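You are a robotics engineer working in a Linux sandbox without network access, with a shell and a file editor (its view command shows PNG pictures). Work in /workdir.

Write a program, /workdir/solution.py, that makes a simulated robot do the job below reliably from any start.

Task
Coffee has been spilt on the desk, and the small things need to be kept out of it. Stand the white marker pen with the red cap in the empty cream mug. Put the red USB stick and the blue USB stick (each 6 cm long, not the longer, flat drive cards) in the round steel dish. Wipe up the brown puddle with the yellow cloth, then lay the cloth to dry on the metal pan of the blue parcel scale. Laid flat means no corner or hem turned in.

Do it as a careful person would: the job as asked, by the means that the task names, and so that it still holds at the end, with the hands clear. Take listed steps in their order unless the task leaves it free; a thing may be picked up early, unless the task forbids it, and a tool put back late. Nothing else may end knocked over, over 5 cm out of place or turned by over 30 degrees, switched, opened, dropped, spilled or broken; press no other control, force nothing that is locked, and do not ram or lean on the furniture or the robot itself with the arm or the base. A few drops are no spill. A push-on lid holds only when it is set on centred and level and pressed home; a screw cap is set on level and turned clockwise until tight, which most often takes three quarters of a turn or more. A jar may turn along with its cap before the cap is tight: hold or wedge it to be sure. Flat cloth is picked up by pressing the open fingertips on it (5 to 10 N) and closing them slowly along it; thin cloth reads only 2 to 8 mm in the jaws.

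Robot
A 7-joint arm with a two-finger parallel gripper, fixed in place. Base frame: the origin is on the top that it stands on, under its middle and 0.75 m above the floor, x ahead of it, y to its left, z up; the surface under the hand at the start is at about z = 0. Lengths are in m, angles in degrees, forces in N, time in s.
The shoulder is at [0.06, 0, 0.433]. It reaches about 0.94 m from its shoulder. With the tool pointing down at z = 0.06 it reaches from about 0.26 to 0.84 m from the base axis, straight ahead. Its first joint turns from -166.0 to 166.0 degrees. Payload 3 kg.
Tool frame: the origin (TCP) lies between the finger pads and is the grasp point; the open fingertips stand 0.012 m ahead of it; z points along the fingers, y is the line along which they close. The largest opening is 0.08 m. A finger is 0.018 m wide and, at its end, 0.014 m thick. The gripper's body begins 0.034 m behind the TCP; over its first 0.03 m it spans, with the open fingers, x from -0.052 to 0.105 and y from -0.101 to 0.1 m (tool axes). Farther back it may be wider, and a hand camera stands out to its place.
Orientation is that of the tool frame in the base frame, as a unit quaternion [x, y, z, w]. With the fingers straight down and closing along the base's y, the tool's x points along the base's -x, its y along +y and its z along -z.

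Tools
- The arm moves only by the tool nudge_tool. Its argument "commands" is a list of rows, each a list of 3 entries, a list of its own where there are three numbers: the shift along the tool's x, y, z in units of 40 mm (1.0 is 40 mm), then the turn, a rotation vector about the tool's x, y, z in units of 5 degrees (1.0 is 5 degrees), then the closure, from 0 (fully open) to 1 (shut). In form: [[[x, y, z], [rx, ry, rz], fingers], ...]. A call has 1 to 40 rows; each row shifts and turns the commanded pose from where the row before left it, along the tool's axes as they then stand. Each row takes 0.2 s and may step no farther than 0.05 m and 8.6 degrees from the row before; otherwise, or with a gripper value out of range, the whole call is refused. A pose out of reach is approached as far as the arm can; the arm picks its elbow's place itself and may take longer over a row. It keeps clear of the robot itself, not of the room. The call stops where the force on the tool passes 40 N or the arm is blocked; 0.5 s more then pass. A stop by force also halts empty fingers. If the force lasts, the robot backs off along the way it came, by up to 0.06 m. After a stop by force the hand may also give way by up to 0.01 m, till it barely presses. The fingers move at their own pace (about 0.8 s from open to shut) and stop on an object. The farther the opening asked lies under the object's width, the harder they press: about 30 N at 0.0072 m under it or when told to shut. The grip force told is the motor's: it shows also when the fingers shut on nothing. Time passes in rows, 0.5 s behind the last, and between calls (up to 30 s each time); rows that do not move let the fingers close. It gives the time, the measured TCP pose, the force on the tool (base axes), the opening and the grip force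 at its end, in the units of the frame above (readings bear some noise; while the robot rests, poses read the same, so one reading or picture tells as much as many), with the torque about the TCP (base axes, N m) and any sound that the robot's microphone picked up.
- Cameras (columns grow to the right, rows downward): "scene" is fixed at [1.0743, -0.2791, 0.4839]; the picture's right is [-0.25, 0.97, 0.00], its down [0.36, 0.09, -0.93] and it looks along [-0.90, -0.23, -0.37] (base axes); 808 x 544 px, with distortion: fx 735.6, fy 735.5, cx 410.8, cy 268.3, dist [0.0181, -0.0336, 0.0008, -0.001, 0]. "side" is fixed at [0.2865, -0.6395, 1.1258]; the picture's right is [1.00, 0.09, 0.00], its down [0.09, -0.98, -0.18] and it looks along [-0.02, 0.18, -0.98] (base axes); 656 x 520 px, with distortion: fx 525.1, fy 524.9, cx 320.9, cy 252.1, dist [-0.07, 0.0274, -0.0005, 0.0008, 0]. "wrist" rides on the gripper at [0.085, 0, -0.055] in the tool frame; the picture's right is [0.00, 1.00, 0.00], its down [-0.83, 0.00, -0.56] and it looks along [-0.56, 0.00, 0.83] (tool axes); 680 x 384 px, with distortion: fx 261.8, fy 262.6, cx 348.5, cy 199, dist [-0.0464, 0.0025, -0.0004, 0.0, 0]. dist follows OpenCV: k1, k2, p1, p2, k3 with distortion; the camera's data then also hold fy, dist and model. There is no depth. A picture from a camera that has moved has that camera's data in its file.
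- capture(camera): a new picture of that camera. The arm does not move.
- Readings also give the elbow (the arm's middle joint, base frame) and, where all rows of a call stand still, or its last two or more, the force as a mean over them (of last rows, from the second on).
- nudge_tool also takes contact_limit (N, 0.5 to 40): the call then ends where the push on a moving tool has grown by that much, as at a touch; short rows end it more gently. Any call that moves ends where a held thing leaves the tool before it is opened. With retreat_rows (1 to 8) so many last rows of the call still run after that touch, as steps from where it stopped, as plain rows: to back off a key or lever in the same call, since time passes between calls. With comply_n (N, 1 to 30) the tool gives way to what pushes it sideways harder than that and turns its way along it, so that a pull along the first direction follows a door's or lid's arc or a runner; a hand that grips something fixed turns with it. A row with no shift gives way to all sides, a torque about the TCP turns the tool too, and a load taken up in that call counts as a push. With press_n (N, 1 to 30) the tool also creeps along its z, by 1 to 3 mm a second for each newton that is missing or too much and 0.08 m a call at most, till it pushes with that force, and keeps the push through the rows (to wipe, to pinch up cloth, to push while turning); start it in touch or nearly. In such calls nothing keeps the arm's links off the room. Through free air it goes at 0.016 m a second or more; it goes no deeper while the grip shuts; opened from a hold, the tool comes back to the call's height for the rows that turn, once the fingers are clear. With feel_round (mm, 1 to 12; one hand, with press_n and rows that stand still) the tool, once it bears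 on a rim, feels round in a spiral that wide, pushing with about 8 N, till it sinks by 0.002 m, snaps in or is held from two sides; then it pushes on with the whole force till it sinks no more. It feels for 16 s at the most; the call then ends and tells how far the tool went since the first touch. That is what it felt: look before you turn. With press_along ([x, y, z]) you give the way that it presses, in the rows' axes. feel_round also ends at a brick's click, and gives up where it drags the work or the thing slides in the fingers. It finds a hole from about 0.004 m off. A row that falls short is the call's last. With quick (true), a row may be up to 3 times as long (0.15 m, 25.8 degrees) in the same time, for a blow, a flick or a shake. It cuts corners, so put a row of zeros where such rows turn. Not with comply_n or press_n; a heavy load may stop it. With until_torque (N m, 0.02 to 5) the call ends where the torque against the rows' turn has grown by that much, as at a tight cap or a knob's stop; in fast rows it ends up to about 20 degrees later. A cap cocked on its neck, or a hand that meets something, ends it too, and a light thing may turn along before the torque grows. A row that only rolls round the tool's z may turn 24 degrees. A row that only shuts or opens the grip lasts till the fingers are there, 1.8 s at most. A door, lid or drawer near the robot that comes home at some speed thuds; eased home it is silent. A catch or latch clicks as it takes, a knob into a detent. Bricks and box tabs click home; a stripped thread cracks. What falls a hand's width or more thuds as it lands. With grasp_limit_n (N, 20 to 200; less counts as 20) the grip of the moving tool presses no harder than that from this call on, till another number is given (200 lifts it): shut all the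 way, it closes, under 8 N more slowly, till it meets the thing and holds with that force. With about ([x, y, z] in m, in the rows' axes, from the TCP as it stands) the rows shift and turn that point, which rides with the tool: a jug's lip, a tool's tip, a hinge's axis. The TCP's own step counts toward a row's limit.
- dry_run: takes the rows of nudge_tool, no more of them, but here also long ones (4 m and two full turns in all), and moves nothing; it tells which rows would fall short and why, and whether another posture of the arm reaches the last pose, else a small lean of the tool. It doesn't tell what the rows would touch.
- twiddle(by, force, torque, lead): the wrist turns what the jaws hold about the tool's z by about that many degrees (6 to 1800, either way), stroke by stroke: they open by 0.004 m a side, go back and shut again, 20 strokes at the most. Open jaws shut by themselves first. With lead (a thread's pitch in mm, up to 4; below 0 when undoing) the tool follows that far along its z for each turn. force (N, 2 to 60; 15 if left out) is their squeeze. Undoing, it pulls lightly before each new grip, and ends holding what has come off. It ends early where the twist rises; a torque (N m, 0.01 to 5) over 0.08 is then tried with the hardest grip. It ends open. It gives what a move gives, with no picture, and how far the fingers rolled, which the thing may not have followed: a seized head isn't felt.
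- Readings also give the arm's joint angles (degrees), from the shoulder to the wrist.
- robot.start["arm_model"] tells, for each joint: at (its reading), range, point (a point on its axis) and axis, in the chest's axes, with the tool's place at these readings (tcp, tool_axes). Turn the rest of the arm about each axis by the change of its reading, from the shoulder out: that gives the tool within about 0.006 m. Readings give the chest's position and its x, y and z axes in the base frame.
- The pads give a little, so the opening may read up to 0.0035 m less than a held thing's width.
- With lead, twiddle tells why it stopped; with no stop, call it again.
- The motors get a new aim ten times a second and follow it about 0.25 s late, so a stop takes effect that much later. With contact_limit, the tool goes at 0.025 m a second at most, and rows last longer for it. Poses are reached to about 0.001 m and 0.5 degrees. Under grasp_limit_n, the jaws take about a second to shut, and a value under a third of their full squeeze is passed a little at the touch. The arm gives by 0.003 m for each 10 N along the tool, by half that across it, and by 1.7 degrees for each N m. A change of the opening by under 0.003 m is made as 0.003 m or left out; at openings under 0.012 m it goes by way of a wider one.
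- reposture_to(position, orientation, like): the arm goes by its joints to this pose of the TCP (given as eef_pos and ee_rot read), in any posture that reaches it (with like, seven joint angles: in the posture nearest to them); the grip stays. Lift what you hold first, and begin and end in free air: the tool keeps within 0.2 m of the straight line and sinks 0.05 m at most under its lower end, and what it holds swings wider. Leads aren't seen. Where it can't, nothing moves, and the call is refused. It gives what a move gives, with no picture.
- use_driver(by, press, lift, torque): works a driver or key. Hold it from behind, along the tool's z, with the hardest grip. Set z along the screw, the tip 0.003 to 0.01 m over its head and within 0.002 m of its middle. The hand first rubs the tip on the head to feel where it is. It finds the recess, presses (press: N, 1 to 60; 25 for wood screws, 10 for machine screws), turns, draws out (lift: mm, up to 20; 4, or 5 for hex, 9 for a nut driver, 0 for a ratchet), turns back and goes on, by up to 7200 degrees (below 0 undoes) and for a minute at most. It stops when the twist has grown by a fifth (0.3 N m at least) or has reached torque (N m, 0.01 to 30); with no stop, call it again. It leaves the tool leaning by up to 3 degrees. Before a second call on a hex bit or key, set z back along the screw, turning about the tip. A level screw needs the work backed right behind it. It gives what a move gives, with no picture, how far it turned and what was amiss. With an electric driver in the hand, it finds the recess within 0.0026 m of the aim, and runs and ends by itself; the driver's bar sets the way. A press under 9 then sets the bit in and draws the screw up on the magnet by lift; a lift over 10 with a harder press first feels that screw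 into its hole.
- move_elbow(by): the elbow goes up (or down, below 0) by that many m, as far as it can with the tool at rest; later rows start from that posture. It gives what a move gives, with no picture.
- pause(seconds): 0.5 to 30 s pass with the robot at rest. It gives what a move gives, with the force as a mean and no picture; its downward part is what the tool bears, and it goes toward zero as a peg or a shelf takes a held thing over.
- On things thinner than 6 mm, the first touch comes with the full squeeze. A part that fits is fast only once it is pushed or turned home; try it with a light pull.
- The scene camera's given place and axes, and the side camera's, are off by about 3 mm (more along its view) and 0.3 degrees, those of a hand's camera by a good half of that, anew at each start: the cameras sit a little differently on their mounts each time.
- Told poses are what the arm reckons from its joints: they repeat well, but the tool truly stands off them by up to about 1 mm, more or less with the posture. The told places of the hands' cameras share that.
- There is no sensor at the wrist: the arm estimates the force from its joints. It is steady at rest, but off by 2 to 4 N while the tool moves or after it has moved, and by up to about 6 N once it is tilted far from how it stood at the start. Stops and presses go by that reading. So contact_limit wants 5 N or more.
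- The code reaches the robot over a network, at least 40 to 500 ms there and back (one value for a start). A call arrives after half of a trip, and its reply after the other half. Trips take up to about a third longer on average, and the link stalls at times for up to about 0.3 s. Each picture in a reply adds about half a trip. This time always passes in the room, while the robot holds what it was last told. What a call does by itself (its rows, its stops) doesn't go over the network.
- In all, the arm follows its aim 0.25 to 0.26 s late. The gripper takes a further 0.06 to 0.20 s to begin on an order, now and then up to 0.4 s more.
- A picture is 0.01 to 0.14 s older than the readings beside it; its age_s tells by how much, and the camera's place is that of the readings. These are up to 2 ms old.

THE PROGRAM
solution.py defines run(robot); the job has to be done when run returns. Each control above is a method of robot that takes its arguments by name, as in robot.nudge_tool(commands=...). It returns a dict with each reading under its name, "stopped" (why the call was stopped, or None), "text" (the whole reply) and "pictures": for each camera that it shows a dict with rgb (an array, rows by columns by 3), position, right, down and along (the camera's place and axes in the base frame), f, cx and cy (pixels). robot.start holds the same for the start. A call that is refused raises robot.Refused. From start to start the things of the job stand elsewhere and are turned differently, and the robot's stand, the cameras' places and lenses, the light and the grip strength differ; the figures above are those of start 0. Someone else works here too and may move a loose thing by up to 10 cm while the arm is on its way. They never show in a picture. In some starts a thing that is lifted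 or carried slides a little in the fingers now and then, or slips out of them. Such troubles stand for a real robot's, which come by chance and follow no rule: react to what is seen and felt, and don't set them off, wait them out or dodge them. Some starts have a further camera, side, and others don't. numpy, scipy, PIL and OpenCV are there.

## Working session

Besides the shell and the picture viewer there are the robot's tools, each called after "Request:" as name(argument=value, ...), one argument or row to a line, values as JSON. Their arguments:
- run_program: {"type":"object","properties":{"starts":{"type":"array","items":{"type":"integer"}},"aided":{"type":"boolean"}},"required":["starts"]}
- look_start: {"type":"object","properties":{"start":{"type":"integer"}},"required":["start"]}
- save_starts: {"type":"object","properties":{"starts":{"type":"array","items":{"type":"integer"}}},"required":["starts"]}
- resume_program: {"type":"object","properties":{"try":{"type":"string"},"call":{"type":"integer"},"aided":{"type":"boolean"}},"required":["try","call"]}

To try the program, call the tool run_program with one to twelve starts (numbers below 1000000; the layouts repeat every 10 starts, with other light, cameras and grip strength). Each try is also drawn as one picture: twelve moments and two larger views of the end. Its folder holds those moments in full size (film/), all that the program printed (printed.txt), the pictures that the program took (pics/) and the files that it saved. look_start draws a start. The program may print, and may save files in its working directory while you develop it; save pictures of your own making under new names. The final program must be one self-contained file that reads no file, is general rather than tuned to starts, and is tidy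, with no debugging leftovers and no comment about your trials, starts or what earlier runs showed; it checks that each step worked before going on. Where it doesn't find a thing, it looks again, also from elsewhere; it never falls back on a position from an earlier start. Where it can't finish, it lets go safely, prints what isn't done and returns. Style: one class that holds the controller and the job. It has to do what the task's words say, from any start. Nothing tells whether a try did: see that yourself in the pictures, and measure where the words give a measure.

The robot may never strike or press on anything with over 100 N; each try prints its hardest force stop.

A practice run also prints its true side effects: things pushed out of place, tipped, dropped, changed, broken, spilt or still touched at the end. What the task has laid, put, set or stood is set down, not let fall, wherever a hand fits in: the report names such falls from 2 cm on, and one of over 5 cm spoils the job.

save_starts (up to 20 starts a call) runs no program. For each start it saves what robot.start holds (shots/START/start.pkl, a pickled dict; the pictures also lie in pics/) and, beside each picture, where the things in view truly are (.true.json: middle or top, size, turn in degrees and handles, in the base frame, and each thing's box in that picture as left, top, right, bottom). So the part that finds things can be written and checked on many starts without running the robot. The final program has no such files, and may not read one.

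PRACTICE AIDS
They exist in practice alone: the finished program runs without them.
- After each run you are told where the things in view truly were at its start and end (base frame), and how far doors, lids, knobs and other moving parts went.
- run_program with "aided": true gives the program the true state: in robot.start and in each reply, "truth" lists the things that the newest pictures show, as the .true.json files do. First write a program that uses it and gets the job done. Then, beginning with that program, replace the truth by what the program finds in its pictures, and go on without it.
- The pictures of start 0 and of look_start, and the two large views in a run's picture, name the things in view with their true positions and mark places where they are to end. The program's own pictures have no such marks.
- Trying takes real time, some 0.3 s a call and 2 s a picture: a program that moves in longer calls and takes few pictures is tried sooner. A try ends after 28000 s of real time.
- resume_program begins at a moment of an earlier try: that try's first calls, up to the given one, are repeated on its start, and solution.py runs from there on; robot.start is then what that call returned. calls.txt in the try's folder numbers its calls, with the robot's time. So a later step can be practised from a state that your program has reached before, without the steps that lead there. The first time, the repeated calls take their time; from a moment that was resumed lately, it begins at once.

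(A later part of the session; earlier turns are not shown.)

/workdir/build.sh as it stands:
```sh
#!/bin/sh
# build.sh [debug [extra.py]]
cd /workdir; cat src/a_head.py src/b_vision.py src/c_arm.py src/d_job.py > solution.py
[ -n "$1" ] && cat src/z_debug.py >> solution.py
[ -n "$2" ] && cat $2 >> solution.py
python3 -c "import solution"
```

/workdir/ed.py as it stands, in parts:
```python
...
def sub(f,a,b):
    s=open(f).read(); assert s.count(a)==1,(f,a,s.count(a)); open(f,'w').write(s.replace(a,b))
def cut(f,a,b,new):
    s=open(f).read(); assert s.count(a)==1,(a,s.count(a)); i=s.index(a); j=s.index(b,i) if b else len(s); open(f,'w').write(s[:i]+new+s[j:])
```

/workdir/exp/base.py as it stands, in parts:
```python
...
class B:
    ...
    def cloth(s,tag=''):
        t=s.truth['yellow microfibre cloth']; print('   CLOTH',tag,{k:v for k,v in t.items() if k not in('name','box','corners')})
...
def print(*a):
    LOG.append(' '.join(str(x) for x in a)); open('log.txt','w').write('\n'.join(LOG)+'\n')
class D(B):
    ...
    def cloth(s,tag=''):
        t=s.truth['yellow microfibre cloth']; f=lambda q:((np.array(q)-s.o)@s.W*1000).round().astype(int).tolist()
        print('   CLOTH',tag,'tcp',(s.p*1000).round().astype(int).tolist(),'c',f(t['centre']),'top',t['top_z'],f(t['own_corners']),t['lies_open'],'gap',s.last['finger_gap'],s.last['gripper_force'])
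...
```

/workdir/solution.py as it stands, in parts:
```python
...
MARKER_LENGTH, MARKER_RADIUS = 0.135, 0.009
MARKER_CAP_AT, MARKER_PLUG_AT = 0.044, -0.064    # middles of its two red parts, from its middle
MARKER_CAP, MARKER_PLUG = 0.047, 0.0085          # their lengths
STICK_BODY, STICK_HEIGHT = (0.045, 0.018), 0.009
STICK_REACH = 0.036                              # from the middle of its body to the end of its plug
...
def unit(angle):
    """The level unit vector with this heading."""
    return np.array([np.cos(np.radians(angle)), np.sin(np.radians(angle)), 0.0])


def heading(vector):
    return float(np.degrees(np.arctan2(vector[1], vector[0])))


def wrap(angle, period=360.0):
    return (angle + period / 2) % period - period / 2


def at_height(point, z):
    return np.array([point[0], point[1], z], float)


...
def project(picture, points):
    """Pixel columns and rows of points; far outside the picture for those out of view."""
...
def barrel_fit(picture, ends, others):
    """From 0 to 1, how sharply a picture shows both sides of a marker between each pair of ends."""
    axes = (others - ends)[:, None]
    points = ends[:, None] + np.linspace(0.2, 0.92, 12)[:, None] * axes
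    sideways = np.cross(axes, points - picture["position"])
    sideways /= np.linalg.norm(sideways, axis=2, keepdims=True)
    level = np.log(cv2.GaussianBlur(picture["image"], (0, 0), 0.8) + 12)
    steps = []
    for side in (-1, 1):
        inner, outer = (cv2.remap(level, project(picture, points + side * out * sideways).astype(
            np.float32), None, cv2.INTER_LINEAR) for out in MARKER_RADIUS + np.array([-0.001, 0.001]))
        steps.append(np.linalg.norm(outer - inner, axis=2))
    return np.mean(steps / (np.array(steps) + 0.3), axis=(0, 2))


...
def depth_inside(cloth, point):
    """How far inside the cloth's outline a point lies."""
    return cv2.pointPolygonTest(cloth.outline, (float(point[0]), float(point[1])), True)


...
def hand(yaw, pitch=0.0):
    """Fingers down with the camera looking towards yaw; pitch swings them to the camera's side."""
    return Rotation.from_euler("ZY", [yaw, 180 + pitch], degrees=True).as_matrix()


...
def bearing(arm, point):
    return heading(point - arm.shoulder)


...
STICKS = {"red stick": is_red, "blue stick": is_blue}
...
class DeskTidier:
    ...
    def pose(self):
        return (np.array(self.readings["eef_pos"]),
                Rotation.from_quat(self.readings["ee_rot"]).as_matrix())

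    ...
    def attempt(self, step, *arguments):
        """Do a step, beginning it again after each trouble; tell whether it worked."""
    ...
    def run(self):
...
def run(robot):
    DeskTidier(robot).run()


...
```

```bash
cd /workdir && sed -n 330,700p src/d_job.py
```

```text
        try:
            return "fall short" not in self.robot.dry_run(commands=rows)["text"]
        except self.robot.Refused:
            return False

    # ------------------------------------------------------------------------------ looking

    def snap(self, camera="wrist"):
        """A new picture, with its white-balanced image and the mask of its usable pixels."""
        picture = dict(self.robot.capture(camera=camera)["pictures"][camera])
        if camera not in self.gains:
            self.gains[camera] = grey_gains(picture["rgb"])
        picture["image"] = balanced(picture["rgb"], self.gains[camera])
        picture["clear"] = np.ones(picture["rgb"].shape[:2], bool)
        if camera == "wrist":
            self.mount = self.mount or (picture, *self.pose)
            picture["clear"] = ~finger_mask(*self.mount, self.readings["finger_gap"])
        return picture

    def view_plan(self, pose, base, cost):
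        """A plan to take three pictures: from before or behind a pose, from it and from beside it."""
        toward = bearing(self.arm, pose[0])
        inward = -1 if apart(pose[0], self.arm.shoulder) < 0.3 else 1
        poses = [shifted(pose, -inward * base * unit(toward)), pose,
                 shifted(pose, base * unit(toward - 90 * (self.back or 1)))]
        return Record(cost=cost, poses=poses, tight=[(pose, self.body())])

    def stereo(self, plans):
        """The pictures of the best of the plans for a view; what stands up in them is mapped."""
        pictures = []
        if not self.held:
            self.gap = FULL_GAP
        for pose in self.choose(plans).poses:
            self.move(*self.route(self.pose, pose, self.body()))
            self.check_hold()
            pictures.append(self.snap())
        self.raise_elbow()
        pictures[:2] = pictures[1::-1]
        self.raised = np.vstack([self.raised, raised_points(pictures)])
        self.map_obstacles()
        return pictures

    def get_bearings(self):
        """See in which direction the cloth lies, keeping the arm drawn in until that is known."""
        position = self.pose[0]
        facing = bearing(self.arm, position)
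        poses = [None] + [(position, hand(facing + turn)) for turn in (0, 60, -60)]
        poses += [(at_height(self.arm.shoulder, 0.34) + 0.27 * unit(facing + swing), hand(facing + swing))
                  for swing in (0, 40, 0, -40, 0)]
        self.panorama, seen = [], []
        for pose in poses:
            if pose:
                self.move(pose)
            for camera in ("wrist",) if pose else self.robot.start["pictures"]:
                self.panorama.append(self.snap(camera))
                seen.append(find_cloth(self.panorama[-1:], square(self.arm.shoulder, 0.85, 0.004),
                                       colour=is_lemon))
            cloth = min(filter(None, seen), key=lambda each: each.misfit, default=None)
            if cloth and cloth.misfit < 0.03 + 0.01 * len(seen):
                self.toward = bearing(self.arm, cloth.centre)
                self.middle = self.arm.shoulder + 0.4 * unit(self.toward)
                return
        raise RuntimeError("the cloth is nowhere to be seen")

    def survey(self, stations=STATIONS):
        """Look the desk over, and note its edges and the large things on it."""
        if self.toward is None:
            self.get_bearings()
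        self.rise()
        pictures = []
        for reach, swing, turn, z, pitch in stations:
            plans = []
            for less, down in product((0, 8, 16), (0, 0.03)):
                toward = self.toward + (swing - less) * (self.back or 0)
                pose = (at_height(self.arm.shoulder, z - down) + reach * unit(toward),
                        hand(toward + turn * (self.back or 0), pitch))
                plans.append(self.view_plan(pose, 0.05, less / 2 + 60 * down))
            pictures += self.stereo(plans)[1:]
            self.overview = pictures
            if self.back is None:
                self.find_back(pictures + self.panorama)
            if not self.things:
                self.find_walls(pictures + self.panorama)
        for name in ("mug", "dish", "pan"):
            thing = self.measure(name, pictures, square(self.middle, 0.7, 0.0025))
            if thing and not self.is_known(name, thing):
                self.note(name, thing)

    def find_back(self, pictures):
        """See to which side of the first view the greater part of the desk lies."""
        grid = square(self.middle, 0.6, 0.005)
        beige, count = colour_share(pictures, is_beige, grid, 0.0)
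        desk = np.where(count > 0, 0.5 - beige, 0.0)
        self.back = max((-1, 1), key=lambda side: sample(desk, grid, slab(
            self.middle, self.toward, (-0.1, 0.25), (0.1 * side, 0.45 * side), 0.0)).sum())

    def find_walls(self, pictures):
        """Take there to be a wall behind the back edge of the desk."""
        self.edges = desk_edges(pictures, square(self.middle, 0.8, 0.003))
        rear = unit(self.toward + 90 * self.back)
        self.walls = [edge for edge in self.edges if edge.normal @ rear > 0.7]

    def overhang(self, points):
        """The share of points that lie beyond the desk."""
        return sum((np.asarray(points) @ edge.normal > edge.offset).mean() for edge in self.edges)

    def is_known(self, name, thing):
        return name in self.things and apart(self.things[name].centre, thing.centre) < 0.012

    def note(self, name, thing):
        """Record where a thing is. Neither the marker nor the mug's old place is an obstacle."""
        if name == "mug" and name in self.things and not self.is_known(name, thing):
            self.unmap(self.things[name].centre, 0.085)
        if name == "marker":
            for out in np.linspace(-0.5, 0.5, 12) * MARKER_LENGTH:
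                self.unmap(thing.centre + out * thing.axis, 0.017)
        self.things[name] = thing
        self.map_obstacles()

    def look_at(self, point, distance=0.25, slant=12):
        """Stereo pictures of a place, seen about that many degrees off the vertical."""
        self.rise(OVER_ALL - 0.05)
        plans = []
        for turn, (pitch, off) in product((0, -35, 35, 70, -70, 120), (
                (32, -18), (27, -8), (20, 4), (12, 12), (5, 22), (-5, 34))):
            yaw = bearing(self.arm, point) + turn
            rotation = hand(yaw, pitch)
            lens = rotation @ self.mount[2].T @ (self.mount[0]["position"] - self.mount[1])
            height = max(distance, OVER_ALL + lens[2] - point[2])
            eye = point + height * (UP - np.tan(np.radians(off)) * unit(yaw))
            plans.append(self.view_plan((eye - lens, rotation), 0.04,
                                        abs(turn) / 50 + abs(off - slant) / 12))
        pictures = self.stereo(plans)
        for name in ("mug", "dish"):
            thing = FINDERS[name](pictures, square(point, 0.25, 0.002))
            if thing and thing.score > 0.5 and not self.is_known(name, thing):
                self.note(name, thing)
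        return pictures

    def sightings(self, name, picture, grid, lift=0.0):
        """The marker or a stick in one picture, taken to lie that far above the desk."""
        if name == "marker":
            return find_markers(picture, grid, lift + MARKER_RADIUS)
        return find_sticks(picture, STICKS[name], grid, lift + STICK_HEIGHT / 2)

    def measure(self, name, pictures, grid):
        """A thing as the pictures show it, or None."""
        if name in FINDERS:
            return FINDERS[name](pictures, grid)
        if name == "cloth":
            cloth = find_cloth(pictures, grid)
            if cloth and self.on_pan(cloth):
                return find_cloth(pictures, grid, PAN_TOP + CLOTH_THICK)
            return cloth
        if name == "marker":
            marker = triangulate_marker(pictures, grid)
            if marker and marker.top > self.surface(marker.centre) + 2.6 * MARKER_RADIUS:
                return marker
        best = None
        for lift in (0.0, DISH_FLOOR, PANEL_TOP, PAN_TOP, DISH_RIM, MUG_RIM):
            seen = [self.sightings(name, picture, grid, lift) for picture in pictures]
            for one, other in combinations(seen, 2):
                for a, b in product(one, other):
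                    slip = apart(a.centre, b.centre)
                    misfit = 3 * slip + (a.misfit + b.misfit) / 2 + 0.003 * (lift > 0)
                    if (a.whole and b.whole and slip < 0.004 and lift in self.rests_at(a.centre)
                            and (best is None or misfit < best.misfit)):
                        best = Record(centre=(a.centre + b.centre) / 2, axis=unit(a.yaw),
                                      yaw=a.yaw, lift=lift, misfit=misfit)
        return best if best and best.misfit < (0.03 if name == "marker" else 0.016) else None

    def rests_at(self, place):
        """The heights at which a small thing might lie at a place."""
        heights = [float(self.surface(place, margin)) for margin in (-0.008, 0.0)]
        for name, radius, tops in (("dish", DISH_RADIUS, (DISH_FLOOR, PAN_TOP, DISH_RIM)),
                                   ("mug", MUG_RADIUS, (MUG_RIM,))):
            if name in self.things and apart(place, self.things[name].centre) < radius:
                return tops
        return heights

    def surface(self, points, margin=0.0):
        """The height of the desk or the scale at points, the scale being wider by a margin."""
        points = np.asarray(points)[..., :2]
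        if "pan" not in self.things:
            return np.zeros(points.shape[:-1])
        pan = self.things["pan"]
        ahead, across = ((points - pan.centre[:2]) @ unit(pan.yaw + turn)[:2] for turn in (0, 90))
        length, width = np.array(PAN_SIZE) / 2 + margin
        return (abs(across) < width) * np.maximum(
            PAN_TOP * (abs(ahead) < length),
            PANEL_TOP * (abs(ahead - PANEL_DEPTH / 2) < length + PANEL_DEPTH / 2))

    def on_pan(self, cloth):
        return (self.surface(cloth.points) == PAN_TOP).mean() > 0.25

    def guesses(self, name):
        """Places where the pictures of the whole desk suggest that a thing is."""
        grid = square(self.middle, 0.6, 0.002)
        if name != "marker" and name not in STICKS:
            found = [self.measure(name, self.overview, grid)]
        else:
            found = agree([thing for picture in self.overview
                           for thing in self.sightings(name, picture, grid)])
            if name == "marker":
                found += agree([cap for picture in self.overview
                                for cap in find_sticks(picture, is_red, grid)])
            # A patch of colour on a tall thing is not something that lies on the desk.
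            found.sort(key=lambda thing: self.obstacles.query(at_height(thing.centre, 0.12))[0] < 0.024)
        return [thing.centre for thing in found
                if thing and apart(thing.centre, self.arm.shoulder) < 0.9][:3]

    def places_to_look(self, name):
        if name in self.things:
            yield self.things[name].centre
        else:
            yield from self.guesses(name)
        for stations in (STATIONS, MORE_STATIONS):
            self.survey(stations)
            yield from self.guesses(name)

    def locate(self, name):
        """Find a thing and measure it from close by, from the far side if the near one hides it."""
        for place in self.places_to_look(name):
            slant = 12
            for _ in range(4):
                pictures = self.look_at(place, 0.2 if name == "mug" else 0.25, slant)
                thing = self.measure(name, pictures, square(place, 0.24, 0.0012))
                if thing is None:
                    self.failed.append(self.chosen)
                    if slant < 0:
                        break
                    slant = -18
                    continue
                self.note(name, thing)
                if apart(thing.centre, place) < (0.015 if name == "mug" else 0.06):
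                    return thing
                place = thing.centre
        raise RuntimeError(f"the {name} is nowhere to be seen")

    def recheck(self, name):
        """Look once more at the mug, the dish or the pan; tell how far it is from where it was."""
        before = self.things[name].centre
        picture = self.snap()
        thing = self.measure(name, [picture], square(before, 0.2, 0.0015))
        if thing and self.is_known(name, thing):
            self.note(name, thing)
            return thing.centre - before, picture
        return None, picture

    # ------------------------------------------------------------------------------ picking up

    def still_there(self, name):
        """Look once more from just above the marker or a stick; tell how far off it lies."""
        thing = self.things[name]
        picture, grid = self.snap(), square(thing.centre, 0.1, 0.0007)
        seen = [] if thing.axis[2] else self.sightings(name, picture, grid, thing.lift)
        for sighting in seen:
            if (apart(sighting.centre, thing.centre) < 0.01
                    and abs(wrap(sighting.yaw - thing.yaw, 180)) < (8 if name == "marker" else 15)):
                return at_height(sighting.centre - thing.centre, 0.0) * sighting.whole
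        if name == "marker" and not seen:
            # Seen end on, the barrel hides the plug.
            cap = thing.centre + MARKER_CAP_AT * thing.axis
            for red in colour_blobs(picture, is_red, grid, cap[2], 300e-6):
                if apart(red.centre, cap) < 0.012:
                    return (red.centre - cap) @ unit(thing.yaw + 90) * unit(thing.yaw + 90)
        self.chosen = None
        raise RuntimeError(f"the {name} is not where it was")

    def pick(self, name, grasps):
        """Find a thing, take it by the best of the grasps and lift it a little; tell which."""
        plans = list(grasps(self.locate(name)))
        for plan in plans:
            if self.clearances(plan.tips).min() < 0 or any(
                    apart(tip, stub) < 0.007 for tip, stub in product(plan.tips, self.stubs)):
                plan.cost += 25
        plan = self.choose(plans)
        self.gap = plan.gap
        self.travel(plan.above)
        if (self.lower(plan.near) > 0.004
                or self.lower(shifted(plan.grasp, self.still_there(name))) > 0.005):
            self.stubs.extend(plan.tips)
            raise RuntimeError(f"the hand met something on its way to the {name}")
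        self.set_gap(0.0)
        self.take(name, plan.width, plan.load)
        self.move(plan.near, plan.above, stride=0.02)
        self.check_hold()
        return plan

    # ------------------------------------------------------------------------------ the marker

    def marker_grasps(self, marker):
        """Grasps across the marker. Only a slanted one near an end can swing it upright."""
        ends = ((-1, (MARKER_PLUG, MARKER_CAP)), (1, (MARKER_CAP, MARKER_PLUG)))
        insets = ((0.024, 0), (0.03, 1), (0.015, 4), (0.046, 0), (0.064, 0))
        for (end, reds), (inset, cost), gap, half, pitch in product(
                ends, insets, (0.042, 0.028), (0, 180), (32, 22, 14, 0, -14)):
            outward = end * marker.axis
            tip = marker.centre + MARKER_LENGTH / 2 * outward
            point = tip - (MARKER_LENGTH - inset) * outward
            lift = max(point[2] - MARKER_RADIUS - 0.003, self.surface(point))
            plan = grasp_plan(point, lift, marker.yaw + half, pitch, gap)
            position, rotation = plan.grasp
            grip = Record(tip=rotation.T @ (tip - position), axis=rotation.T @ outward, reds=reds)
            plan.grip, plan.width, plan.load = grip, (0.012, 0.026), marker_balls(grip)
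            swing = heading(grip.axis[[2, 0]])
            plan.upends = inset <= 0.03 and -20 < swing < 77
            plan.cost = cost + 3 * (gap < 0.04)
            if plan.upends:
                plan.cost += np.interp(swing, (58, 68, 76), (0, 1.5, 4)) + (end > 0)
            else:
                plan.cost += 10 + abs(pitch) / 30 - 20 * inset
            yield plan

    def marker_stands(self, grip):
        """Ways to stand the held marker in the mug, each with a pose that shows the mug first."""
        mug = self.things["mug"]
        upright = -heading(grip.axis[[2, 0]])
        halfway = at_height(mug.centre, (MUG_RIM + MUG_FLOOR) / 2)
        for lean, yaw, side in product((8, 15), range(0, 360, 20), (-90, 90)):
            rotation = hand(yaw, upright - lean * np.sign(upright))
            down = rotation @ grip.axis
            foot = halfway + down * (MUG_FLOOR - halfway[2]) / down[2]
            stand = (foot - rotation @ grip.tip, rotation)
            over = (at_height(mug.centre, MUG_RIM + 0.025) - rotation @ grip.tip, rotation)
            retreat = np.interp(upright, (-75, -20, 10, 45), (0.15, 0.0, 0.0, -0.07))
            peek = shifted(over, 0.055 * unit(yaw + side) - retreat * unit(yaw))
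            away = shifted(stand, 0.02 * UP - 0.06 * rotation[:, 2])
            yield Record(cost=lean / 10, peek=peek, over=over, stand=stand, away=away,
                         poses=[peek, over, stand, away],
                         tight=[(peek, self.body()), (stand, hand_balls(0.04)[4:])])

    def marker_rests(self, grip):
        """Ways to lay the held marker on the pan, where there is room to take it by an end."""
        middle = self.things["pan"].centre + MARKER_RADIUS * UP
        pitch = wrap(90 - heading(grip.axis[[2, 0]]), 180)
        for turn in range(0, 360, 30):
            rotation = hand(bearing(self.arm, middle) + turn, pitch)
            rest = (middle - rotation @ (grip.tip - MARKER_LENGTH / 2 * grip.axis), rotation)
            yield Record(cost=3 * abs(unit(turn)[1]), poses=[shifted(rest, 0.05 * UP), rest],
                         tight=[(rest, hand_balls(0.04)[4:])])

    def bring_marker(self, grasp):
        """Carry the marker to the mug, allowing for either of them having moved on the way."""
        for _ in range(6):
            plan = self.choose(self.marker_stands(grasp.grip))
            self.travel(plan.peek, stride=0.03)
            shift, picture = self.recheck("mug")
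            grip = marker_in_hand(picture, self.pose, grasp.grip)
            if np.linalg.norm(grip.tip - grasp.grip.tip) > 0.011:
                grasp.grip, self.held.balls = grip, marker_balls(grip)
            elif shift is not None:
                return [shifted(pose, shift / 2) for pose in (plan.over, plan.stand, plan.away)]
            if shift is None:
                self.failed.append(self.chosen)
                self.locate("mug")
        raise RuntimeError("the marker could not be lined up with the mug")

    def stand_marker(self):
        if "marker" in self.handled and self.marker_in_mug():
            return
        self.locate("mug")
        if "pan" not in self.things:
            self.locate("pan")
        grasp = self.pick("marker", self.marker_grasps)
        if not grasp.upends:
            self.let_go(self.choose(self.marker_rests(grasp.grip)).poses[-1])
            self.things["marker"] = Record(centre=self.things["pan"].centre)
            grasp = self.pick("marker", lambda marker: (
                plan for plan in self.marker_grasps(marker) if plan.upends))
        for _ in range(4):
```

```bash
cd /workdir && sed -n 700,1035p src/d_job.py; cat src/z_debug.py
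```

```text
        for _ in range(4):
            over, stand, away = self.bring_marker(grasp)
            self.travel(over, stride=0.03)
            short = self.lower(shifted(stand, -0.014 * UP), expected=0.022)
            if 0.002 < short < 0.045 and mug_in_view(self.snap(), self.things["mug"].centre):
                break
            self.failed.append(self.chosen)
            self.move(shifted(over, 0.01 * UP), stride=0.02)
        else:
            raise RuntimeError("the marker did not go into the mug")
        self.move(shifted(self.pose, 0.002 * UP))
        self.release(0.022)
        self.move(away, stride=0.012)
        self.rise(0.2)
        if not self.marker_in_mug():
            raise RuntimeError("the marker is not in the mug")

    def marker_in_mug(self):
        """Whether a red end stands out over the mug, with the barrel running down into it."""
        pictures = self.look_at(self.things["mug"].centre, 0.2)
        centre = self.things["mug"].centre
        top = common_patch(pictures, is_red, centre, 0.062, np.arange(0.1, 0.15, 0.008))
        marker = self.measure("marker", pictures, square(centre, 0.2, 0.0012))
        if marker and (apart(marker.centre, centre) > MUG_RADIUS or marker.centre[2] > MUG_RIM):
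            self.note("marker", marker)
            return False
        if not top or apart(marker_foot(pictures, top.centre), centre) > MUG_RADIUS + MARKER_RADIUS:
            return False
        self.note("standing marker", top)
        return True

    # ------------------------------------------------------------------------------ the sticks

    def stick_grasps(self, stick):
        """Grasps across the stick's middle; off it, askew or end to end where there is no room."""
        ways = [(skew, gap, aside, cost + 500 * abs(aside))
                for (skew, gap, cost), aside in product(
                    ((0, 0.036, 0), (0, 0.028, 3), (-18, 0.042, 2), (18, 0.042, 2),
                     (-34, 0.05, 6), (34, 0.05, 6)), (0, -0.012, 0.012))]
        ways += [(90, FULL_GAP, aside, 20 + 300 * abs(aside)) for aside in (0, -0.005, 0.005)]
        for (skew, gap, aside, cost), pitch, half in product(ways, (0, -12, 12, 24), (0, 180)):
            yaw, endwise = stick.yaw + skew, 90 * (skew == 90)
            point = stick.centre + aside * unit(stick.yaw + endwise)
            plan = grasp_plan(point, stick.lift, yaw + half, pitch, gap)
            plan.cost = cost + (pitch / 12) ** 2
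            plan.width = (0.04, 0.064) if endwise else (0.005, 0.026)
            # The closing fingers turn the stick square to themselves.
            position, rotation = plan.grasp
            line = np.linspace(-1, 1, 5)[:, None] * (STICK_REACH - 0.009) * unit(yaw - endwise)
            plan.load = np.c_[(point - aside * unit(yaw) + line - position) @ rotation, [0.009] * 5]
            yield plan

    def stick_rests(self, grasp):
        """Ways to lay the held stick to one side of the dish, clear of one that is there."""
        dish = self.things["dish"]
        others = [slab(thing.centre, thing.yaw, (-STICK_REACH, STICK_REACH), (-0.009, 0.009), 0)
                  for name, thing in self.things.items() if name.startswith("stowed")]
        body = self.body(self.readings["finger_gap"] + 0.01, grasp.load)
        for yaw, pitch, side in product(range(0, 360, 15), {0, grasp.pitch / 2, grasp.pitch},
                                        (-115, -90, -65, 65, 90, 115)):
            rotation = hand(yaw, pitch)
            stick = placed(grasp.load, (0 * UP, rotation))
            offset = 0.023 * unit(heading(stick[-1] - stick[0]) + side) - stick[2, :3]
            z = DISH_FLOOR + STICK_HEIGHT / 2 + 0.002 - stick[:, 2].min()
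            rest = (at_height(dish.centre + offset, z), rotation)
            cost = abs(grasp.pitch - pitch) / 12 + 3 * abs(unit(side)[0])
            if others:
                low = placed(np.vstack([body[[0, 2]], grasp.load]), rest)
                room = cKDTree(np.vstack(others)[:, :2]).query(low[:, :2])[0].min() - 0.009
                cost += max(0.008 - room, 0) / 0.0015
            over = shifted(rest, 0.055 * UP)
            yield Record(cost=cost, rest=rest, over=over, poses=[over, rest], tight=[(rest, body)])

    def stow_stick(self, name):
        if "dish" not in self.things:
            self.locate("dish")
        if name in self.handled and self.stick_in_dish(name):
            return
        grasp = self.pick(name, self.stick_grasps)
        for leeway in (0.006, 0.006, 0.014, 0.014):
            plan = self.choose(self.stick_rests(grasp))
            self.travel(plan.over, stride=0.03)
            shift, _ = self.recheck("dish")
            if shift is None:
                self.failed.append(self.chosen)
                self.locate("dish")
                continue
            if self.lower(shifted(plan.rest, shift - 0.008 * UP), expected=0.011) < 0.008 + leeway:
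                break
            self.failed.append(self.chosen)
            self.move(plan.over, stride=0.02)
        else:
            raise RuntimeError(f"the {name} did not get down into the dish")
        self.move(shifted(self.pose, 0.001 * UP))
        self.release(0.01)
        self.move(shifted(plan.over, shift), stride=0.02)
        if not self.stick_in_dish(name):
            raise RuntimeError(f"the {name} is not in the dish")

    def stick_in_dish(self, name):
        pictures = self.look_at(self.things["dish"].centre)
        patch = common_patch(pictures, STICKS[name], self.things["dish"].centre, 0.064,
                             [DISH_FLOOR + STICK_HEIGHT])
        if patch is None or patch.area < 300e-6:
            return False
        self.note("stowed " + name, patch)
        return True

    # ------------------------------------------------------------------------------ the cloth

    def footing(self, poses, gap):
        """The height of the one surface, desk or pan, that is under both fingers at all the poses.

        None if there is a step or the panel with its keys.
        """
        fingers = [position + side * (gap / 2 + 0.007) * rotation[:, 1]
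                   for position, rotation in poses for side in (-1, 1)]
        if (self.surface(fingers, -0.004) == PAN_TOP).all():
            return PAN_TOP
        return None if self.surface(fingers, 0.012).any() or self.overhang(fingers) else 0.0

    def slides(self, cloth, middle, goal, turn):
        """Ways to slide the cloth's middle to a goal and turn it, drawing it by its leading part."""
        lead = heading(goal - middle)
        if self.wet_hem is not None:
            middle = middle + WET_BIAS * unit(self.wet_hem)
            goal = goal + WET_BIAS * unit(self.wet_hem + turn)
        best, facing = min(0.05, apart(goal, middle)), lead
        if abs(turn) > 45:
            best, facing = 0.0, self.wet_hem
        body = hand_balls(SLIDE_GAP)[4:]
        for ahead, skew in product(np.arange(-0.03, 0.051, 0.016), range(0, 360, 15)):
            grip = middle + ahead * unit(lead)
            finger = (SLIDE_GAP / 2 + 0.007) * unit(lead + skew + 90)
            way = [(grip, lead + skew), (goal + ahead * unit(lead + turn), lead + skew + turn)]
            z = self.footing([(point, hand(yaw)) for point, yaw in way], SLIDE_GAP)
            if z is None or min(depth_inside(cloth, grip + side * finger) for side in (-1, 1)) < 0.014:
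                continue
            for pitch in (0, -10, 10):
                start, end = ((at_height(point, z + CLOTH_THICK + FINGERTIP), hand(yaw, pitch))
                              for point, yaw in way)
                above = shifted(start, 0.04 * UP)
                yield Record(cost=1.5 * abs(unit(lead + skew - facing)[1]) + abs(pitch) / 6 + 80 * abs(ahead - best),
                             above=above, start=start, end=end, poses=[above, start, end],
                             tight=[(start, body), (end, body)])

    def touch_cloth(self, plan, gap):
        self.gap = gap
        self.travel(plan.above)
        if self.lower(shifted(plan.start, -0.01 * UP), expected=0.014) > 0.024:
            raise RuntimeError("the hand met something on its way to the cloth")

    def slide_cloth(self, cloth, middle, goal, turn=0.0):
        """Press the open fingertips on the cloth and draw it along."""
        plan = self.choose(self.slides(cloth, middle, goal, turn))
        self.touch_cloth(plan, SLIDE_GAP)
        self.move((at_height(plan.end[0], self.pose[0][2]), plan.end[1]), stride=0.008, turn=3.0,
                  press_n=6)
        self.things["cloth"] = Record(centre=goal)
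        self.move(shifted(self.pose, 0.05 * UP), stride=0.02)

    def drags(self, cloth, lead, goal, heights):
        """Ways to pinch the hem that faces a heading and drag the cloth's middle to a goal."""
        outward = lead + wrap(cloth.yaw - lead, 90)
        line = cloth_middle(cloth) + np.arange(0, 0.1, 0.001)[:, None] * unit(outward)
        hem = max(line, key=lambda point: (depth_inside(cloth, point) > 0, point @ unit(outward)))
        body = hand_balls(PINCH_GAP)[4:]
        for more, side, pitch, less in product((0, 0.012, 0.024), (-90, 90), (0, -8, 8, -16, 16),
                                               (0, 0.015)):
            grip = (hem - (PINCH_INSET + more) * unit(outward), hand(outward + side, pitch / 2))
            z = self.footing([grip], PINCH_GAP)
            if z is None:
                continue
            start = (at_height(grip[0], z + CLOTH_THICK + FINGERTIP), grip[1])
            spot = goal + (0.042 - less) * unit(lead)
            path = [(at_height(grip[0], heights[0]), hand(outward + side, pitch))]
            path += [(at_height(spot, height), hand(lead + side, pitch)) for height in heights[1:]]
            above = shifted(start, 0.04 * UP)
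            swept = np.vstack([placed(body, pose) for pose in along(self.arm, path, 0.02, 10)])
            yield Record(cost=abs(pitch) / 8 + 200 * more + 130 * less + self.crowding(swept),
                         above=above, start=start, path=path, poses=[above, start, *path],
                         tight=[(start, body)])

    def drag_cloth(self, lead, goal, heights):
        """Lift one hem and drag the cloth by it; its tail trails, which keeps it from furling."""
        plan = self.choose(self.drags(self.things["cloth"], lead, goal, heights))
        self.touch_cloth(plan, PINCH_GAP)
        self.set_gap(PINCH_GAP, rows=2, press_n=7)
        self.set_gap(0.0, rows=8, press_n=7)
        self.set_gap(0.0, rows=2)
        self.take("cloth", (0.001, 0.02), None)
        self.move(*plan.path, stride=0.015)
        self.check_hold()
        self.release(PINCH_GAP)
        self.things["cloth"] = Record(centre=goal - UNROLL / 2 * unit(lead))
        self.move(shifted(self.pose, 0.05 * UP), stride=0.015)

    def stains_at(self, place, least_area):
        """The brown patches that a close look shows about a place on the desk."""
        pictures = self.look_at(place, slant=22)
        cloth = find_cloth(pictures, square(place, 0.3, 0.002))
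        return [stain for stain in find_stains(pictures, square(place, 0.1, 0.001), least_area)
                if not self.overhang([stain.centre]) and apart(stain.centre, place) < 0.07
                and not (cloth and depth_inside(cloth, stain.centre) > -0.008)]

    def find_puddle(self):
        for stations in (None, STATIONS, MORE_STATIONS):
            if stations:
                self.survey(stations)
            stains = find_stains(self.overview, square(self.middle, 0.6, 0.002), 200e-6)
            stains.sort(key=lambda stain: self.overhang([stain.centre]))
            for stain in stains[:3]:
                close = self.stains_at(stain.centre, 200e-6)
                if close:
                    return close[0]
        raise RuntimeError("the puddle is nowhere to be seen")

    def wipe_puddle(self):
        """Draw the cloth over the puddle and off it again until nothing of it shows."""
        if "puddle" not in self.things:
            self.note("puddle", self.find_puddle())
        stain = puddle = self.things["puddle"]
        pan = self.locate("pan")
        for _ in range(4):
            cloth = self.locate("cloth")
            ahead = unit(pan.yaw + 90 * round((heading(stain.centre - cloth.centre) - pan.yaw) / 90))
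            level = stain.centre + (cloth.centre - stain.centre) @ ahead * ahead
            if apart(level, cloth.centre) > 0.008 and self.wet_hem is None:
                self.slide_cloth(cloth, cloth.centre, level, wrap(pan.yaw - cloth.yaw, 90))
                cloth = self.locate("cloth")
            far = ((stain.points - stain.centre[:2]) @ ahead[:2]).max()
            self.slide_cloth(cloth, cloth.centre, stain.centre + (far - 0.05) * ahead)
            if self.wet_hem is None:
                self.wet_hem = heading(ahead)
            cloth = self.locate("cloth")
            near = ((puddle.points - cloth.centre[:2]) @ ahead[:2]).min()
            self.slide_cloth(cloth, cloth.centre,
                             cloth.centre + (near - CLOTH_SIDE / 2 - 0.012) * ahead)
            left = self.stains_at(puddle.centre, 30e-6)
            if not left:
                return
            stain = left[0]
        raise RuntimeError("some of the puddle is left")

    def spread_cloth(self, cloth, goal, leeway):
        """Slide the cloth to a goal, square to the pan; tell whether it then lies flat.

        What is tucked under unrolls on the desk as the cloth is drawn away from it. On the smooth
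        pan it comes along instead, so there it is slid out over the edge, where it drops free.
        """
        on_pan, remedies = self.on_pan(cloth), 2
        for left in range(7, -1, -1):
            middle = cloth_middle(cloth, goal if on_pan else None)
            off, turn = apart(middle, goal), wrap(self.things["pan"].yaw - cloth.yaw, 90)
            flat = cloth.spread > FLAT
            if not left or (flat and off < leeway and abs(turn) < 4):
                return flat and off < 2 * leeway
            if flat or off > 0.015 or abs(turn) > 12:
                self.slide_cloth(cloth, middle, goal, turn)
            elif remedies:
                remedies -= 1
                side = fold_side(cloth, middle)
                way = UNROLL * abs(unit(side - cloth.yaw)).sum() * unit(side)
                self.slide_cloth(cloth, middle, goal + way if on_pan else goal - way)
            else:
                return False
            cloth = self.locate("cloth")

    def line_up_cloth(self, cloth, place):
        """Lay the cloth out before the scale, its heavy wet hem facing away so that it will trail."""
        away = self.things["pan"].yaw
        self.spread_cloth(cloth, place, 0.012)
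        if self.wet_hem is not None and abs(wrap(away - self.wet_hem)) > 45:
            cloth = self.things["cloth"]
            self.slide_cloth(cloth, cloth_middle(cloth), place, wrap(away - self.wet_hem))
            self.wet_hem = away
            self.spread_cloth(self.locate("cloth"), place, 0.012)

    def lay_cloth(self):
        """Drag the cloth over the panel and past the pan's far edge, and draw it back from there."""
        cloth = self.locate("cloth")
        pan = self.things["pan"] if self.surface(cloth.points).any() else self.locate("pan")
        overshoot = UNROLL * unit(pan.yaw)
        before = at_height(pan.centre, 0.0) + overshoot + unit(pan.yaw) * (
            PAN_SIZE[0] / 2 + PANEL_DEPTH + CLOTH_SIDE / 2)
        if self.on_pan(cloth):
            if self.spread_cloth(cloth, pan.centre, 0.007):
                return
            self.drag_cloth(pan.yaw, before + overshoot, DRAG_OFF)
            cloth = self.locate("cloth")
        self.line_up_cloth(cloth, before)
        self.drag_cloth(pan.yaw + 180, pan.centre - overshoot, DRAG_ON)
        cloth = self.locate("cloth")
        if not (self.on_pan(cloth) and self.spread_cloth(cloth, pan.centre, 0.007)):
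            self.chosen = None
            raise RuntimeError("the cloth does not lie flat on the pan")

    # ------------------------------------------------------------------------------ the whole

    def attempt(self, step, *arguments):
        """Do a step, beginning it again after each trouble; tell whether it worked."""
        for _ in range(8):
            if self.bumps >= 3:
                break
            try:
                step(*arguments)
                return True
            except (RuntimeError, self.robot.Refused) as trouble:
                print(f"Trouble: {trouble}.")
            if self.chosen is not None:
                self.failed.append(self.chosen)
            self.recover()
        return False

    def recover(self):
        """Put back what is held; failing that, set it down where the hand is."""
        for pose in (self.held and self.held.origin, None):
            try:
                self.let_go(pose)
                return
            except (RuntimeError, self.robot.Refused) as trouble:
                print(f"Trouble in letting go: {trouble}.")

    def run(self):
        steps = [("look the desk over", self.survey),
                 ("stand the marker in the mug", self.stand_marker),
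                 ("put the red USB stick in the dish", self.stow_stick, "red stick"),
                 ("put the blue USB stick in the dish", self.stow_stick, "blue stick"),
                 ("wipe up the puddle", self.wipe_puddle),
                 ("lay the cloth flat on the scale", self.lay_cloth)]
        undone = [text for text, *step in steps if not self.attempt(*step)]
        print("Not done: " + "; ".join(undone) + "." if undone else "The job is done.")


def run(robot):
    DeskTidier(robot).run()


# ---- development hooks (not part of the final file)
import time as _time, traceback as _tb, pickle as _pk
_LOG = []; _ST = {}
def _log(*a):
    _LOG.append(' '.join(str(x) for x in a)); open('log.txt', 'w').write('\n'.join(_LOG) + '\n')
def _f(v):
    if isinstance(v, tuple) and len(v) == 2 and getattr(v[1], 'shape', 0) == (3, 3):
        return '<%s y%d t%d>' % (_f(v[0]), heading(v[1][:, 1]) - 90, np.degrees(np.arcsin(np.clip(v[1][2, 0], -1, 1))))
    if isinstance(v, np.ndarray): return str((v * 1000).round().astype(int).tolist()).replace(' ', '') if v.size <= 3 else '..'
    if isinstance(v, (float, np.floating)): return '%.4g' % v
    if isinstance(v, Record): return '{' + ' '.join(k + '=' + _f(x) for k, x in vars(v).items() if k not in ('poses', 'tight', 'points', 'load', 'near', 'above', 'away', 'over', 'path', 'outline', 'hems', 'corners', 'width', 'reds', 'trail', 'peek', 'tips')) + '}'
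    if isinstance(v, dict): return 'pic'
    if isinstance(v, (list, tuple)): return '[' + ','.join(_f(x) for x in v) + ']' if len(v) < 5 else '[%d]' % len(v)
    return getattr(v, '__name__', str(v))
class _Spy:
    def __init__(s, r): s.r = r; s.start = r.start; s.Refused = r.Refused; s.n = 0; s.seen = {}; s.last = r.start; s.caps = []; s.truth(r.start)
    def truth(s, rep):
        k = 0
        for t in rep.get('truth') or []:
            n = t['name']
            if 'centre' not in t or n not in ('marker pen', 'usb stick', 'yellow microfibre cloth', 'mug', 'steel parts dish', 'parcel scale'): continue
            if n == 'usb stick': k += 1; n += str(k)
            d = str([t.get(x) for x in ('centre', 'yaw', 'tilt', 'own_corners', 'top_z', 'lies_open') if x in t]).replace(' ', '')
            if s.seen.get(n) != d: s.seen[n] = d; _log('        TRUE', n, d)
    def __getattr__(s, name):
        def call(**k):
            try: rep = getattr(s.r, name)(**k); s.n += 1
            except s.Refused as e: _log('!! REFUSED', name, str(e)[:250]); raise
            if 'eef_pos' in rep:
                s.last = rep
                _log('    #%d' % s.n, 't', rep['time'], len(k.get('commands', [])), {a: b for a, b in k.items() if a != 'commands'} or '', _f((np.array(rep['eef_pos']), Rotation.from_quat(rep['ee_rot']).as_matrix())), 'F', rep['ft_force'], 'gap', rep['finger_gap'], rep['gripper_force'], 'q', str([round(j) for j in rep['joint angles']]).replace(' ', ''), (rep['stopped'] or '')[:70], [l for l in rep['text'].split('\n') if 'sound' in l or 'heard' in l] or '')
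            elif name == 'dry_run':
                if 'short' in rep['text']: _log('    #%d dry' % s.n, rep['text'][:160])
            else:
                _log('    #%d cap%d' % (s.n, len(s.caps)), k['camera']); s.truth(rep)
                s.caps.append(dict(cam=k['camera'], n=s.n, truth=rep.get('truth'), **{x: s.last.get(x) for x in ('eef_pos', 'ee_rot', 'finger_gap')})); _pk.dump(s.caps, open('caps.pkl', 'wb'))
            return rep
        return call
def _wrap(name):
    f = getattr(DeskTidier, name)
    def g(self, *a, **k):
        t = _time.process_time()
        if name in _STEPS: _log('>>', name, *[_f(x) for x in a])
        if name in ('marker_grasps', 'marker_stands', 'stick_grasps', 'stick_rests', 'slides', 'drags', 'marker_rests'):
            _ST[self.robot.n] = _pk.dumps({x: (v if x != 'readings' else {y: z for y, z in v.items() if y != 'pictures'}) for x, v in vars(self).items() if x not in ('robot', 'mount', 'overview', 'panorama', 'obstacles', 'raised') and not callable(v)} | {'obs': self.obstacles.data.astype(np.float16), 'fn': name, 'args': dict(enumerate(a))})
            return f(self, *a, **k)
        try: r = f(self, *a, **k)
        except Exception as e:
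            _log('!!', name, repr(e)[:150]); raise
        if name not in _STEPS: _log('  =', name, *[x for x in a if isinstance(x, str)], _f(r), 'cpu%.1f' % (_time.process_time() - t))
        if name == 'survey': _log('  back', self.back, 'edges', _f(self.edges), 'walls', len(self.walls), {k: _f(v) for k, v in self.things.items()})
        return r
    setattr(DeskTidier, name, g)
_STEPS = [n for n in ('survey', 'stand_marker', 'stow_stick', 'wipe_puddle', 'lay_cloth', 'let_go', 'pinch_cloth', 'locate', 'pick', 'slide_cloth', 'drag_cloth', 'bring_marker', 'spread_cloth', 'unwind') if hasattr(DeskTidier, n)]
for _n in _STEPS + ['choose', 'measure', 'guesses', 'still_there', 'lower', 'marker_in_mug', 'stick_in_dish', 'find_puddle', 'held_marker', 'recheck', 'stains_at', 'marker_grasps', 'marker_stands', 'stick_grasps', 'stick_rests', 'slides', 'drags', 'marker_rests']:
    if hasattr(DeskTidier, _n): _wrap(_n)
_mih = marker_in_hand
def marker_in_hand(*a):
    r = _mih(*a); _log('  = in_hand', _f(r)); return r
_miv = mug_in_view
def mug_in_view(*a):
    r = _miv(*a); _log('  = mug_in_view', r); return r
def run(robot):
    job = DeskTidier(_Spy(robot))
    try: _main(job)
    except Exception: _log(_tb.format_exc()); print(_tb.format_exc().replace('^', '')[-200:])
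    _pk.dump(_ST, open('states.pkl', 'wb'))
    np.save('raised.npy', job.raised.astype(np.float32)); _log('RSS', __import__('resource').getrusage(0).ru_maxrss // 1000)
def _main(job): job.run()
```

```bash
cd /workdir && ./build.sh && awk 'length>100{print FILENAME":"FNR": "length": "$0}' src/[a-d]*.py; python3 - <<'E'
import ast,re,collections
s=open('solution.py').read(); t=ast.parse(s)
names=set()
for n in t.body:
    if isinstance(n,(ast.FunctionDef,ast.ClassDef)): names.add(n.name)
    if isinstance(n,ast.ClassDef):
        names|={m.name for m in n.body if isinstance(m,ast.FunctionDef)}
    if isinstance(n,ast.Assign):
        for x in n.targets:
            names|={y.id for y in ast.walk(x) if isinstance(y,ast.Name)}
    if isinstance(n,(ast.Import,ast.ImportFrom)): names|={a.asname or a.name for a in n.names}
c=collections.Counter()
for n in ast.walk(t):
    if isinstance(n,ast.Name) and isinstance(n.ctx,ast.Load): c[n.id]+=1
    if isinstance(n,ast.Attribute) and isinstance(n.ctx,ast.Load): c[n.attr]+=1
print('unused',[n for n in names if not c[n]])
st={n.attr for n in ast.walk(t) if isinstance(n,ast.Attribute) and isinstance(n.ctx,ast.Store)}
kw={k.arg for n in ast.walk(t) if isinstance(n,ast.Call) and getattr(n.func,'id','')=='Record' for k in n.keywords}
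print('unread attrs',[a for a in st|kw if not any(isinstance(n,ast.Attribute) and n.attr==a and isinstance(n.ctx,ast.Load) for n in ast.walk(t))])
for f in ast.walk(t):
    if isinstance(f,ast.FunctionDef):
        S={n.id for n in ast.walk(f) if isinstance(n,ast.Name) and isinstance(n.ctx,ast.Store)}|{a.arg for a in f.args.args}
        L={n.id for n in ast.walk(f) if isinstance(n,ast.Name) and isinstance(n.ctx,ast.Load)}
        if S-L-{'_','self'}: print(f.name,S-L)
E
```

```text
src/a_head.py:25: 101: STICK_REACH = 0.036                              # from the middle of its body to the end of its plug
src/b_vision.py:311: 102:             np.float32), None, cv2.INTER_LINEAR) for out in MARKER_RADIUS + np.array([-0.001, 0.001]))
src/b_vision.py:598: 104:     return max(patches, key=lambda patch: patch.area / (pictures[0]["position"] - patch.centre)[2] ** 2,
src/c_arm.py:21: 101:     """A grasp with the pads about a point, and the fingertips just over a surface at height lift."""
src/c_arm.py:76: 102:     """The tool's tilt as a rotation vector, and about how far the wrist is rolled from its middle."""
src/c_arm.py:87: 101:         return np.r_[pose[0], tilt, np.radians(roll + bearing(arm, pose[0]) - arm.limits[-1].mean())]
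src/d_job.py:52: 102:         self.wet_hem = None          # the heading of the cloth's side that went over the puddle first
src/d_job.py:190: 101:         """Set down whatever is held, at a pose or else right below, and lift the open hand clear."""
src/d_job.py:310: 103:         """The plan that costs least once the strain on the arm is added; None if all are beyond it."""
src/d_job.py:350: 102:         """A plan to take three pictures: from before or behind a pose, from it and from beside it."""
src/d_job.py:377: 106:         poses += [(at_height(self.arm.shoulder, 0.34) + 0.27 * unit(facing + swing), hand(facing + swing))
src/d_job.py:537: 104:             found.sort(key=lambda thing: self.obstacles.query(at_height(thing.centre, 0.12))[0] < 0.024)
src/d_job.py:822: 101:         """Ways to slide the cloth's middle to a goal and turn it, drawing it by its leading part."""
src/d_job.py:836: 103:             if z is None or min(depth_inside(cloth, grip + side * finger) for side in (-1, 1)) < 0.014:
src/d_job.py:842: 117:                 yield Record(cost=1.5 * abs(unit(lead + skew - facing)[1]) + abs(pitch) / 6 + 80 * abs(ahead - best),
src/d_job.py:925: 101:             ahead = unit(pan.yaw + 90 * round((heading(stain.centre - cloth.centre) - pan.yaw) / 90))
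src/d_job.py:969: 102:         """Lay the cloth out before the scale, its heavy wet hem facing away so that it will trail."""
src/d_job.py:979: 101:         """Drag the cloth over the panel and past the pan's far edge, and draw it back from there."""
unused ['__init__']
unread attrs []
```

```bash
cd /workdir && cat ed.py && cat > /tmp/e.py <<'E'
from ed import *
sub(A,'''MARKER_CAP_AT, MARKER_PLUG_AT = 0.044, -0.064    # middles of its two red parts, from its middle
MARKER_CAP, MARKER_PLUG = 0.047, 0.0085          # their lengths
''','''MARKER_CAP_AT, MARKER_PLUG_AT = 0.044, -0.064     # middles of its two red parts, from its middle
MARKER_CAP, MARKER_PLUG = 0.047, 0.0085           # their lengths
''')
sub(A,'STICK_REACH = 0.036                              # from the middle of its body to the end of its plug',
      "STICK_REACH = 0.036                               # from the middle of its body to its plug's end")
sub(V,'''    steps = []
    for side in (-1, 1):
        inner, outer = (cv2.remap(level, project(picture, points + side * out * sideways).astype(
            np.float32), None, cv2.INTER_LINEAR) for out in MARKER_RADIUS + np.array([-0.001, 0.001]))
        steps.append(np.linalg.norm(outer - inner, axis=2))
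    return np.mean(steps / (np.array(steps) + 0.3), axis=(0, 2))
''','''
    def beside(out):
        pixels = project(picture, points + out * sideways).astype(np.float32)
        return cv2.remap(level, pixels, None, cv2.INTER_LINEAR)

    steps = np.array([np.linalg.norm(beside(edge + 0.001) - beside(edge - 0.001), axis=2)
                      for edge in (-MARKER_RADIUS, MARKER_RADIUS)])
    return np.mean(steps / (steps + 0.3), axis=(0, 2))
''')
sub(V,'''    return max(patches, key=lambda patch: patch.area / (pictures[0]["position"] - patch.centre)[2] ** 2,
               default=None)''','''    lens = pictures[0]["position"][2]
    return max(patches, key=lambda patch: patch.area / (lens - patch.centre[2]) ** 2, default=None)''')
sub(C,'"""A grasp with the pads about a point, and the fingertips just over a surface at height lift."""',
      '"""A grasp with the pads about a point and the fingertips just over the height lift."""')
sub(C,'''"""The tool's tilt as a rotation vector, and about how far the wrist is rolled from its middle."""''',
      '''"""The tool's tilt as a rotation vector, and about how far the wrist is rolled."""''')
sub(C,'''        return np.r_[pose[0], tilt, np.radians(roll + bearing(arm, pose[0]) - arm.limits[-1].mean())]
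''','''        yaw = roll + bearing(arm, pose[0]) - arm.limits[-1].mean()
        return np.r_[pose[0], tilt, np.radians(yaw)]
''')
sub(J,"# the heading of the cloth's side that went over the puddle first","# the heading of the hem that went over the puddle first")
sub(J,'"""Set down whatever is held, at a pose or else right below, and lift the open hand clear."""',
      '"""Set down whatever is held, at a pose or else right below, and lift the hand clear."""')
sub(J,'"""The plan that costs least once the strain on the arm is added; None if all are beyond it."""',
      '"""The plan that costs least, with the strain on the arm; None if all are beyond it."""')
sub(J,'"""A plan to take three pictures: from before or behind a pose, from it and from beside it."""',
      '"""A plan for three pictures: from before or behind a pose, from it and from beside it."""')
sub(J,'''        poses += [(at_height(self.arm.shoulder, 0.34) + 0.27 * unit(facing + swing), hand(facing + swing))
                  for swing in (0, 40, 0, -40, 0)]
''','''        poses += [(at_height(self.arm.shoulder, 0.34) + 0.27 * unit(yaw), hand(yaw))
                  for yaw in facing + np.array([0, 40, 0, -40, 0])]
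''')
sub(J,'''            found.sort(key=lambda thing: self.obstacles.query(at_height(thing.centre, 0.12))[0] < 0.024)
''','''            found.sort(key=lambda thing: self.is_tall(thing.centre))
''')
sub(J,'''    def guesses(self, name):
''','''    def is_tall(self, place):
        return self.obstacles.query(at_height(place, 0.12))[0] < 0.024

    def guesses(self, name):
''')
sub(J,'''"""Ways to slide the cloth's middle to a goal and turn it, drawing it by its leading part."""''',
      '''"""Ways to slide the cloth's middle to a goal and turn it, drawn by its leading part."""''')
sub(J,'''            if z is None or min(depth_inside(cloth, grip + side * finger) for side in (-1, 1)) < 0.014:
                continue
''','''            inset = min(depth_inside(cloth, grip + side * finger) for side in (-1, 1))
            if z is None or inset < 0.014:
                continue
            cost = 1.5 * abs(unit(lead + skew - facing)[1]) + 80 * abs(ahead - best)
''')
sub(J,'''                yield Record(cost=1.5 * abs(unit(lead + skew - facing)[1]) + abs(pitch) / 6 + 80 * abs(ahead - best),
                             above=above, start=start, end=end, poses=[above, start, end],
                             tight=[(start, body), (end, body)])
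''','''                yield Record(cost=cost + abs(pitch) / 6, above=above, start=start, end=end,
                             poses=[above, start, end], tight=[(start, body), (end, body)])
''')
sub(J,'''            ahead = unit(pan.yaw + 90 * round((heading(stain.centre - cloth.centre) - pan.yaw) / 90))
''','''            way = heading(stain.centre - cloth.centre)
            ahead = unit(way + wrap(pan.yaw - way, 90))
''')
sub(J,'"""Lay the cloth out before the scale, its heavy wet hem facing away so that it will trail."""',
      '"""Lay the cloth out before the scale, its heavy wet hem facing away so that it trails."""')
sub(J,'''"""Drag the cloth over the panel and past the pan's far edge, and draw it back from there."""''',
      '''"""Drag the cloth over the panel and past the pan's far edge, then draw it back."""''')
cut(J,'    def run(self):','def run(robot):','''    def run(self):
        """Take the steps in their order; one that fails holds up those that depend on it."""
        surveyed = self.attempt(self.survey)
        done = {"stand the marker in the mug": surveyed and self.attempt(self.stand_marker)}
        for name in STICKS:
            done[f"put the {name} in the dish"] = surveyed and self.attempt(self.stow_stick, name)
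        wiped = surveyed and self.attempt(self.wipe_puddle)
        done["wipe up the puddle"] = wiped
        done["lay the cloth flat on the scale"] = wiped and self.attempt(self.lay_cloth)
        undone = [step for step, worked in done.items() if not worked]
        print("Not done: " + "; ".join(undone) + "." if undone else "The job is done.")


''')
E
python3 - < /tmp/e.py && ./build.sh && awk 'length>100{print FILENAME":"FNR": "length": "$0}' src/[a-d]*.py; tail -45 solution.py
```

```text
A,V,C,J='src/a_head.py','src/b_vision.py','src/c_arm.py','src/d_job.py'
def sub(f,a,b):
    s=open(f).read(); assert s.count(a)==1,(f,a,s.count(a)); open(f,'w').write(s.replace(a,b))
def cut(f,a,b,new):
    s=open(f).read(); assert s.count(a)==1,(a,s.count(a)); i=s.index(a); j=s.index(b,i) if b else len(s); open(f,'w').write(s[:i]+new+s[j:])
        if not (self.on_pan(cloth) and self.spread_cloth(cloth, pan.centre, 0.007)):
            self.chosen = None
            raise RuntimeError("the cloth does not lie flat on the pan")

    # ------------------------------------------------------------------------------ the whole

    def attempt(self, step, *arguments):
        """Do a step, beginning it again after each trouble; tell whether it worked."""
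        for _ in range(8):
            if self.bumps >= 3:
                break
            try:
                step(*arguments)
                return True
            except (RuntimeError, self.robot.Refused) as trouble:
                print(f"Trouble: {trouble}.")
            if self.chosen is not None:
                self.failed.append(self.chosen)
            self.recover()
        return False

    def recover(self):
        """Put back what is held; failing that, set it down where the hand is."""
        for pose in (self.held and self.held.origin, None):
            try:
                self.let_go(pose)
                return
            except (RuntimeError, self.robot.Refused) as trouble:
                print(f"Trouble in letting go: {trouble}.")

    def run(self):
        """Take the steps in their order; one that fails holds up those that depend on it."""
        surveyed = self.attempt(self.survey)
        done = {"stand the marker in the mug": surveyed and self.attempt(self.stand_marker)}
        for name in STICKS:
            done[f"put the {name} in the dish"] = surveyed and self.attempt(self.stow_stick, name)
        wiped = surveyed and self.attempt(self.wipe_puddle)
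        done["wipe up the puddle"] = wiped
        done["lay the cloth flat on the scale"] = wiped and self.attempt(self.lay_cloth)
        undone = [step for step, worked in done.items() if not worked]
        print("Not done: " + "; ".join(undone) + "." if undone else "The job is done.")


def run(robot):
    DeskTidier(robot).run()
```

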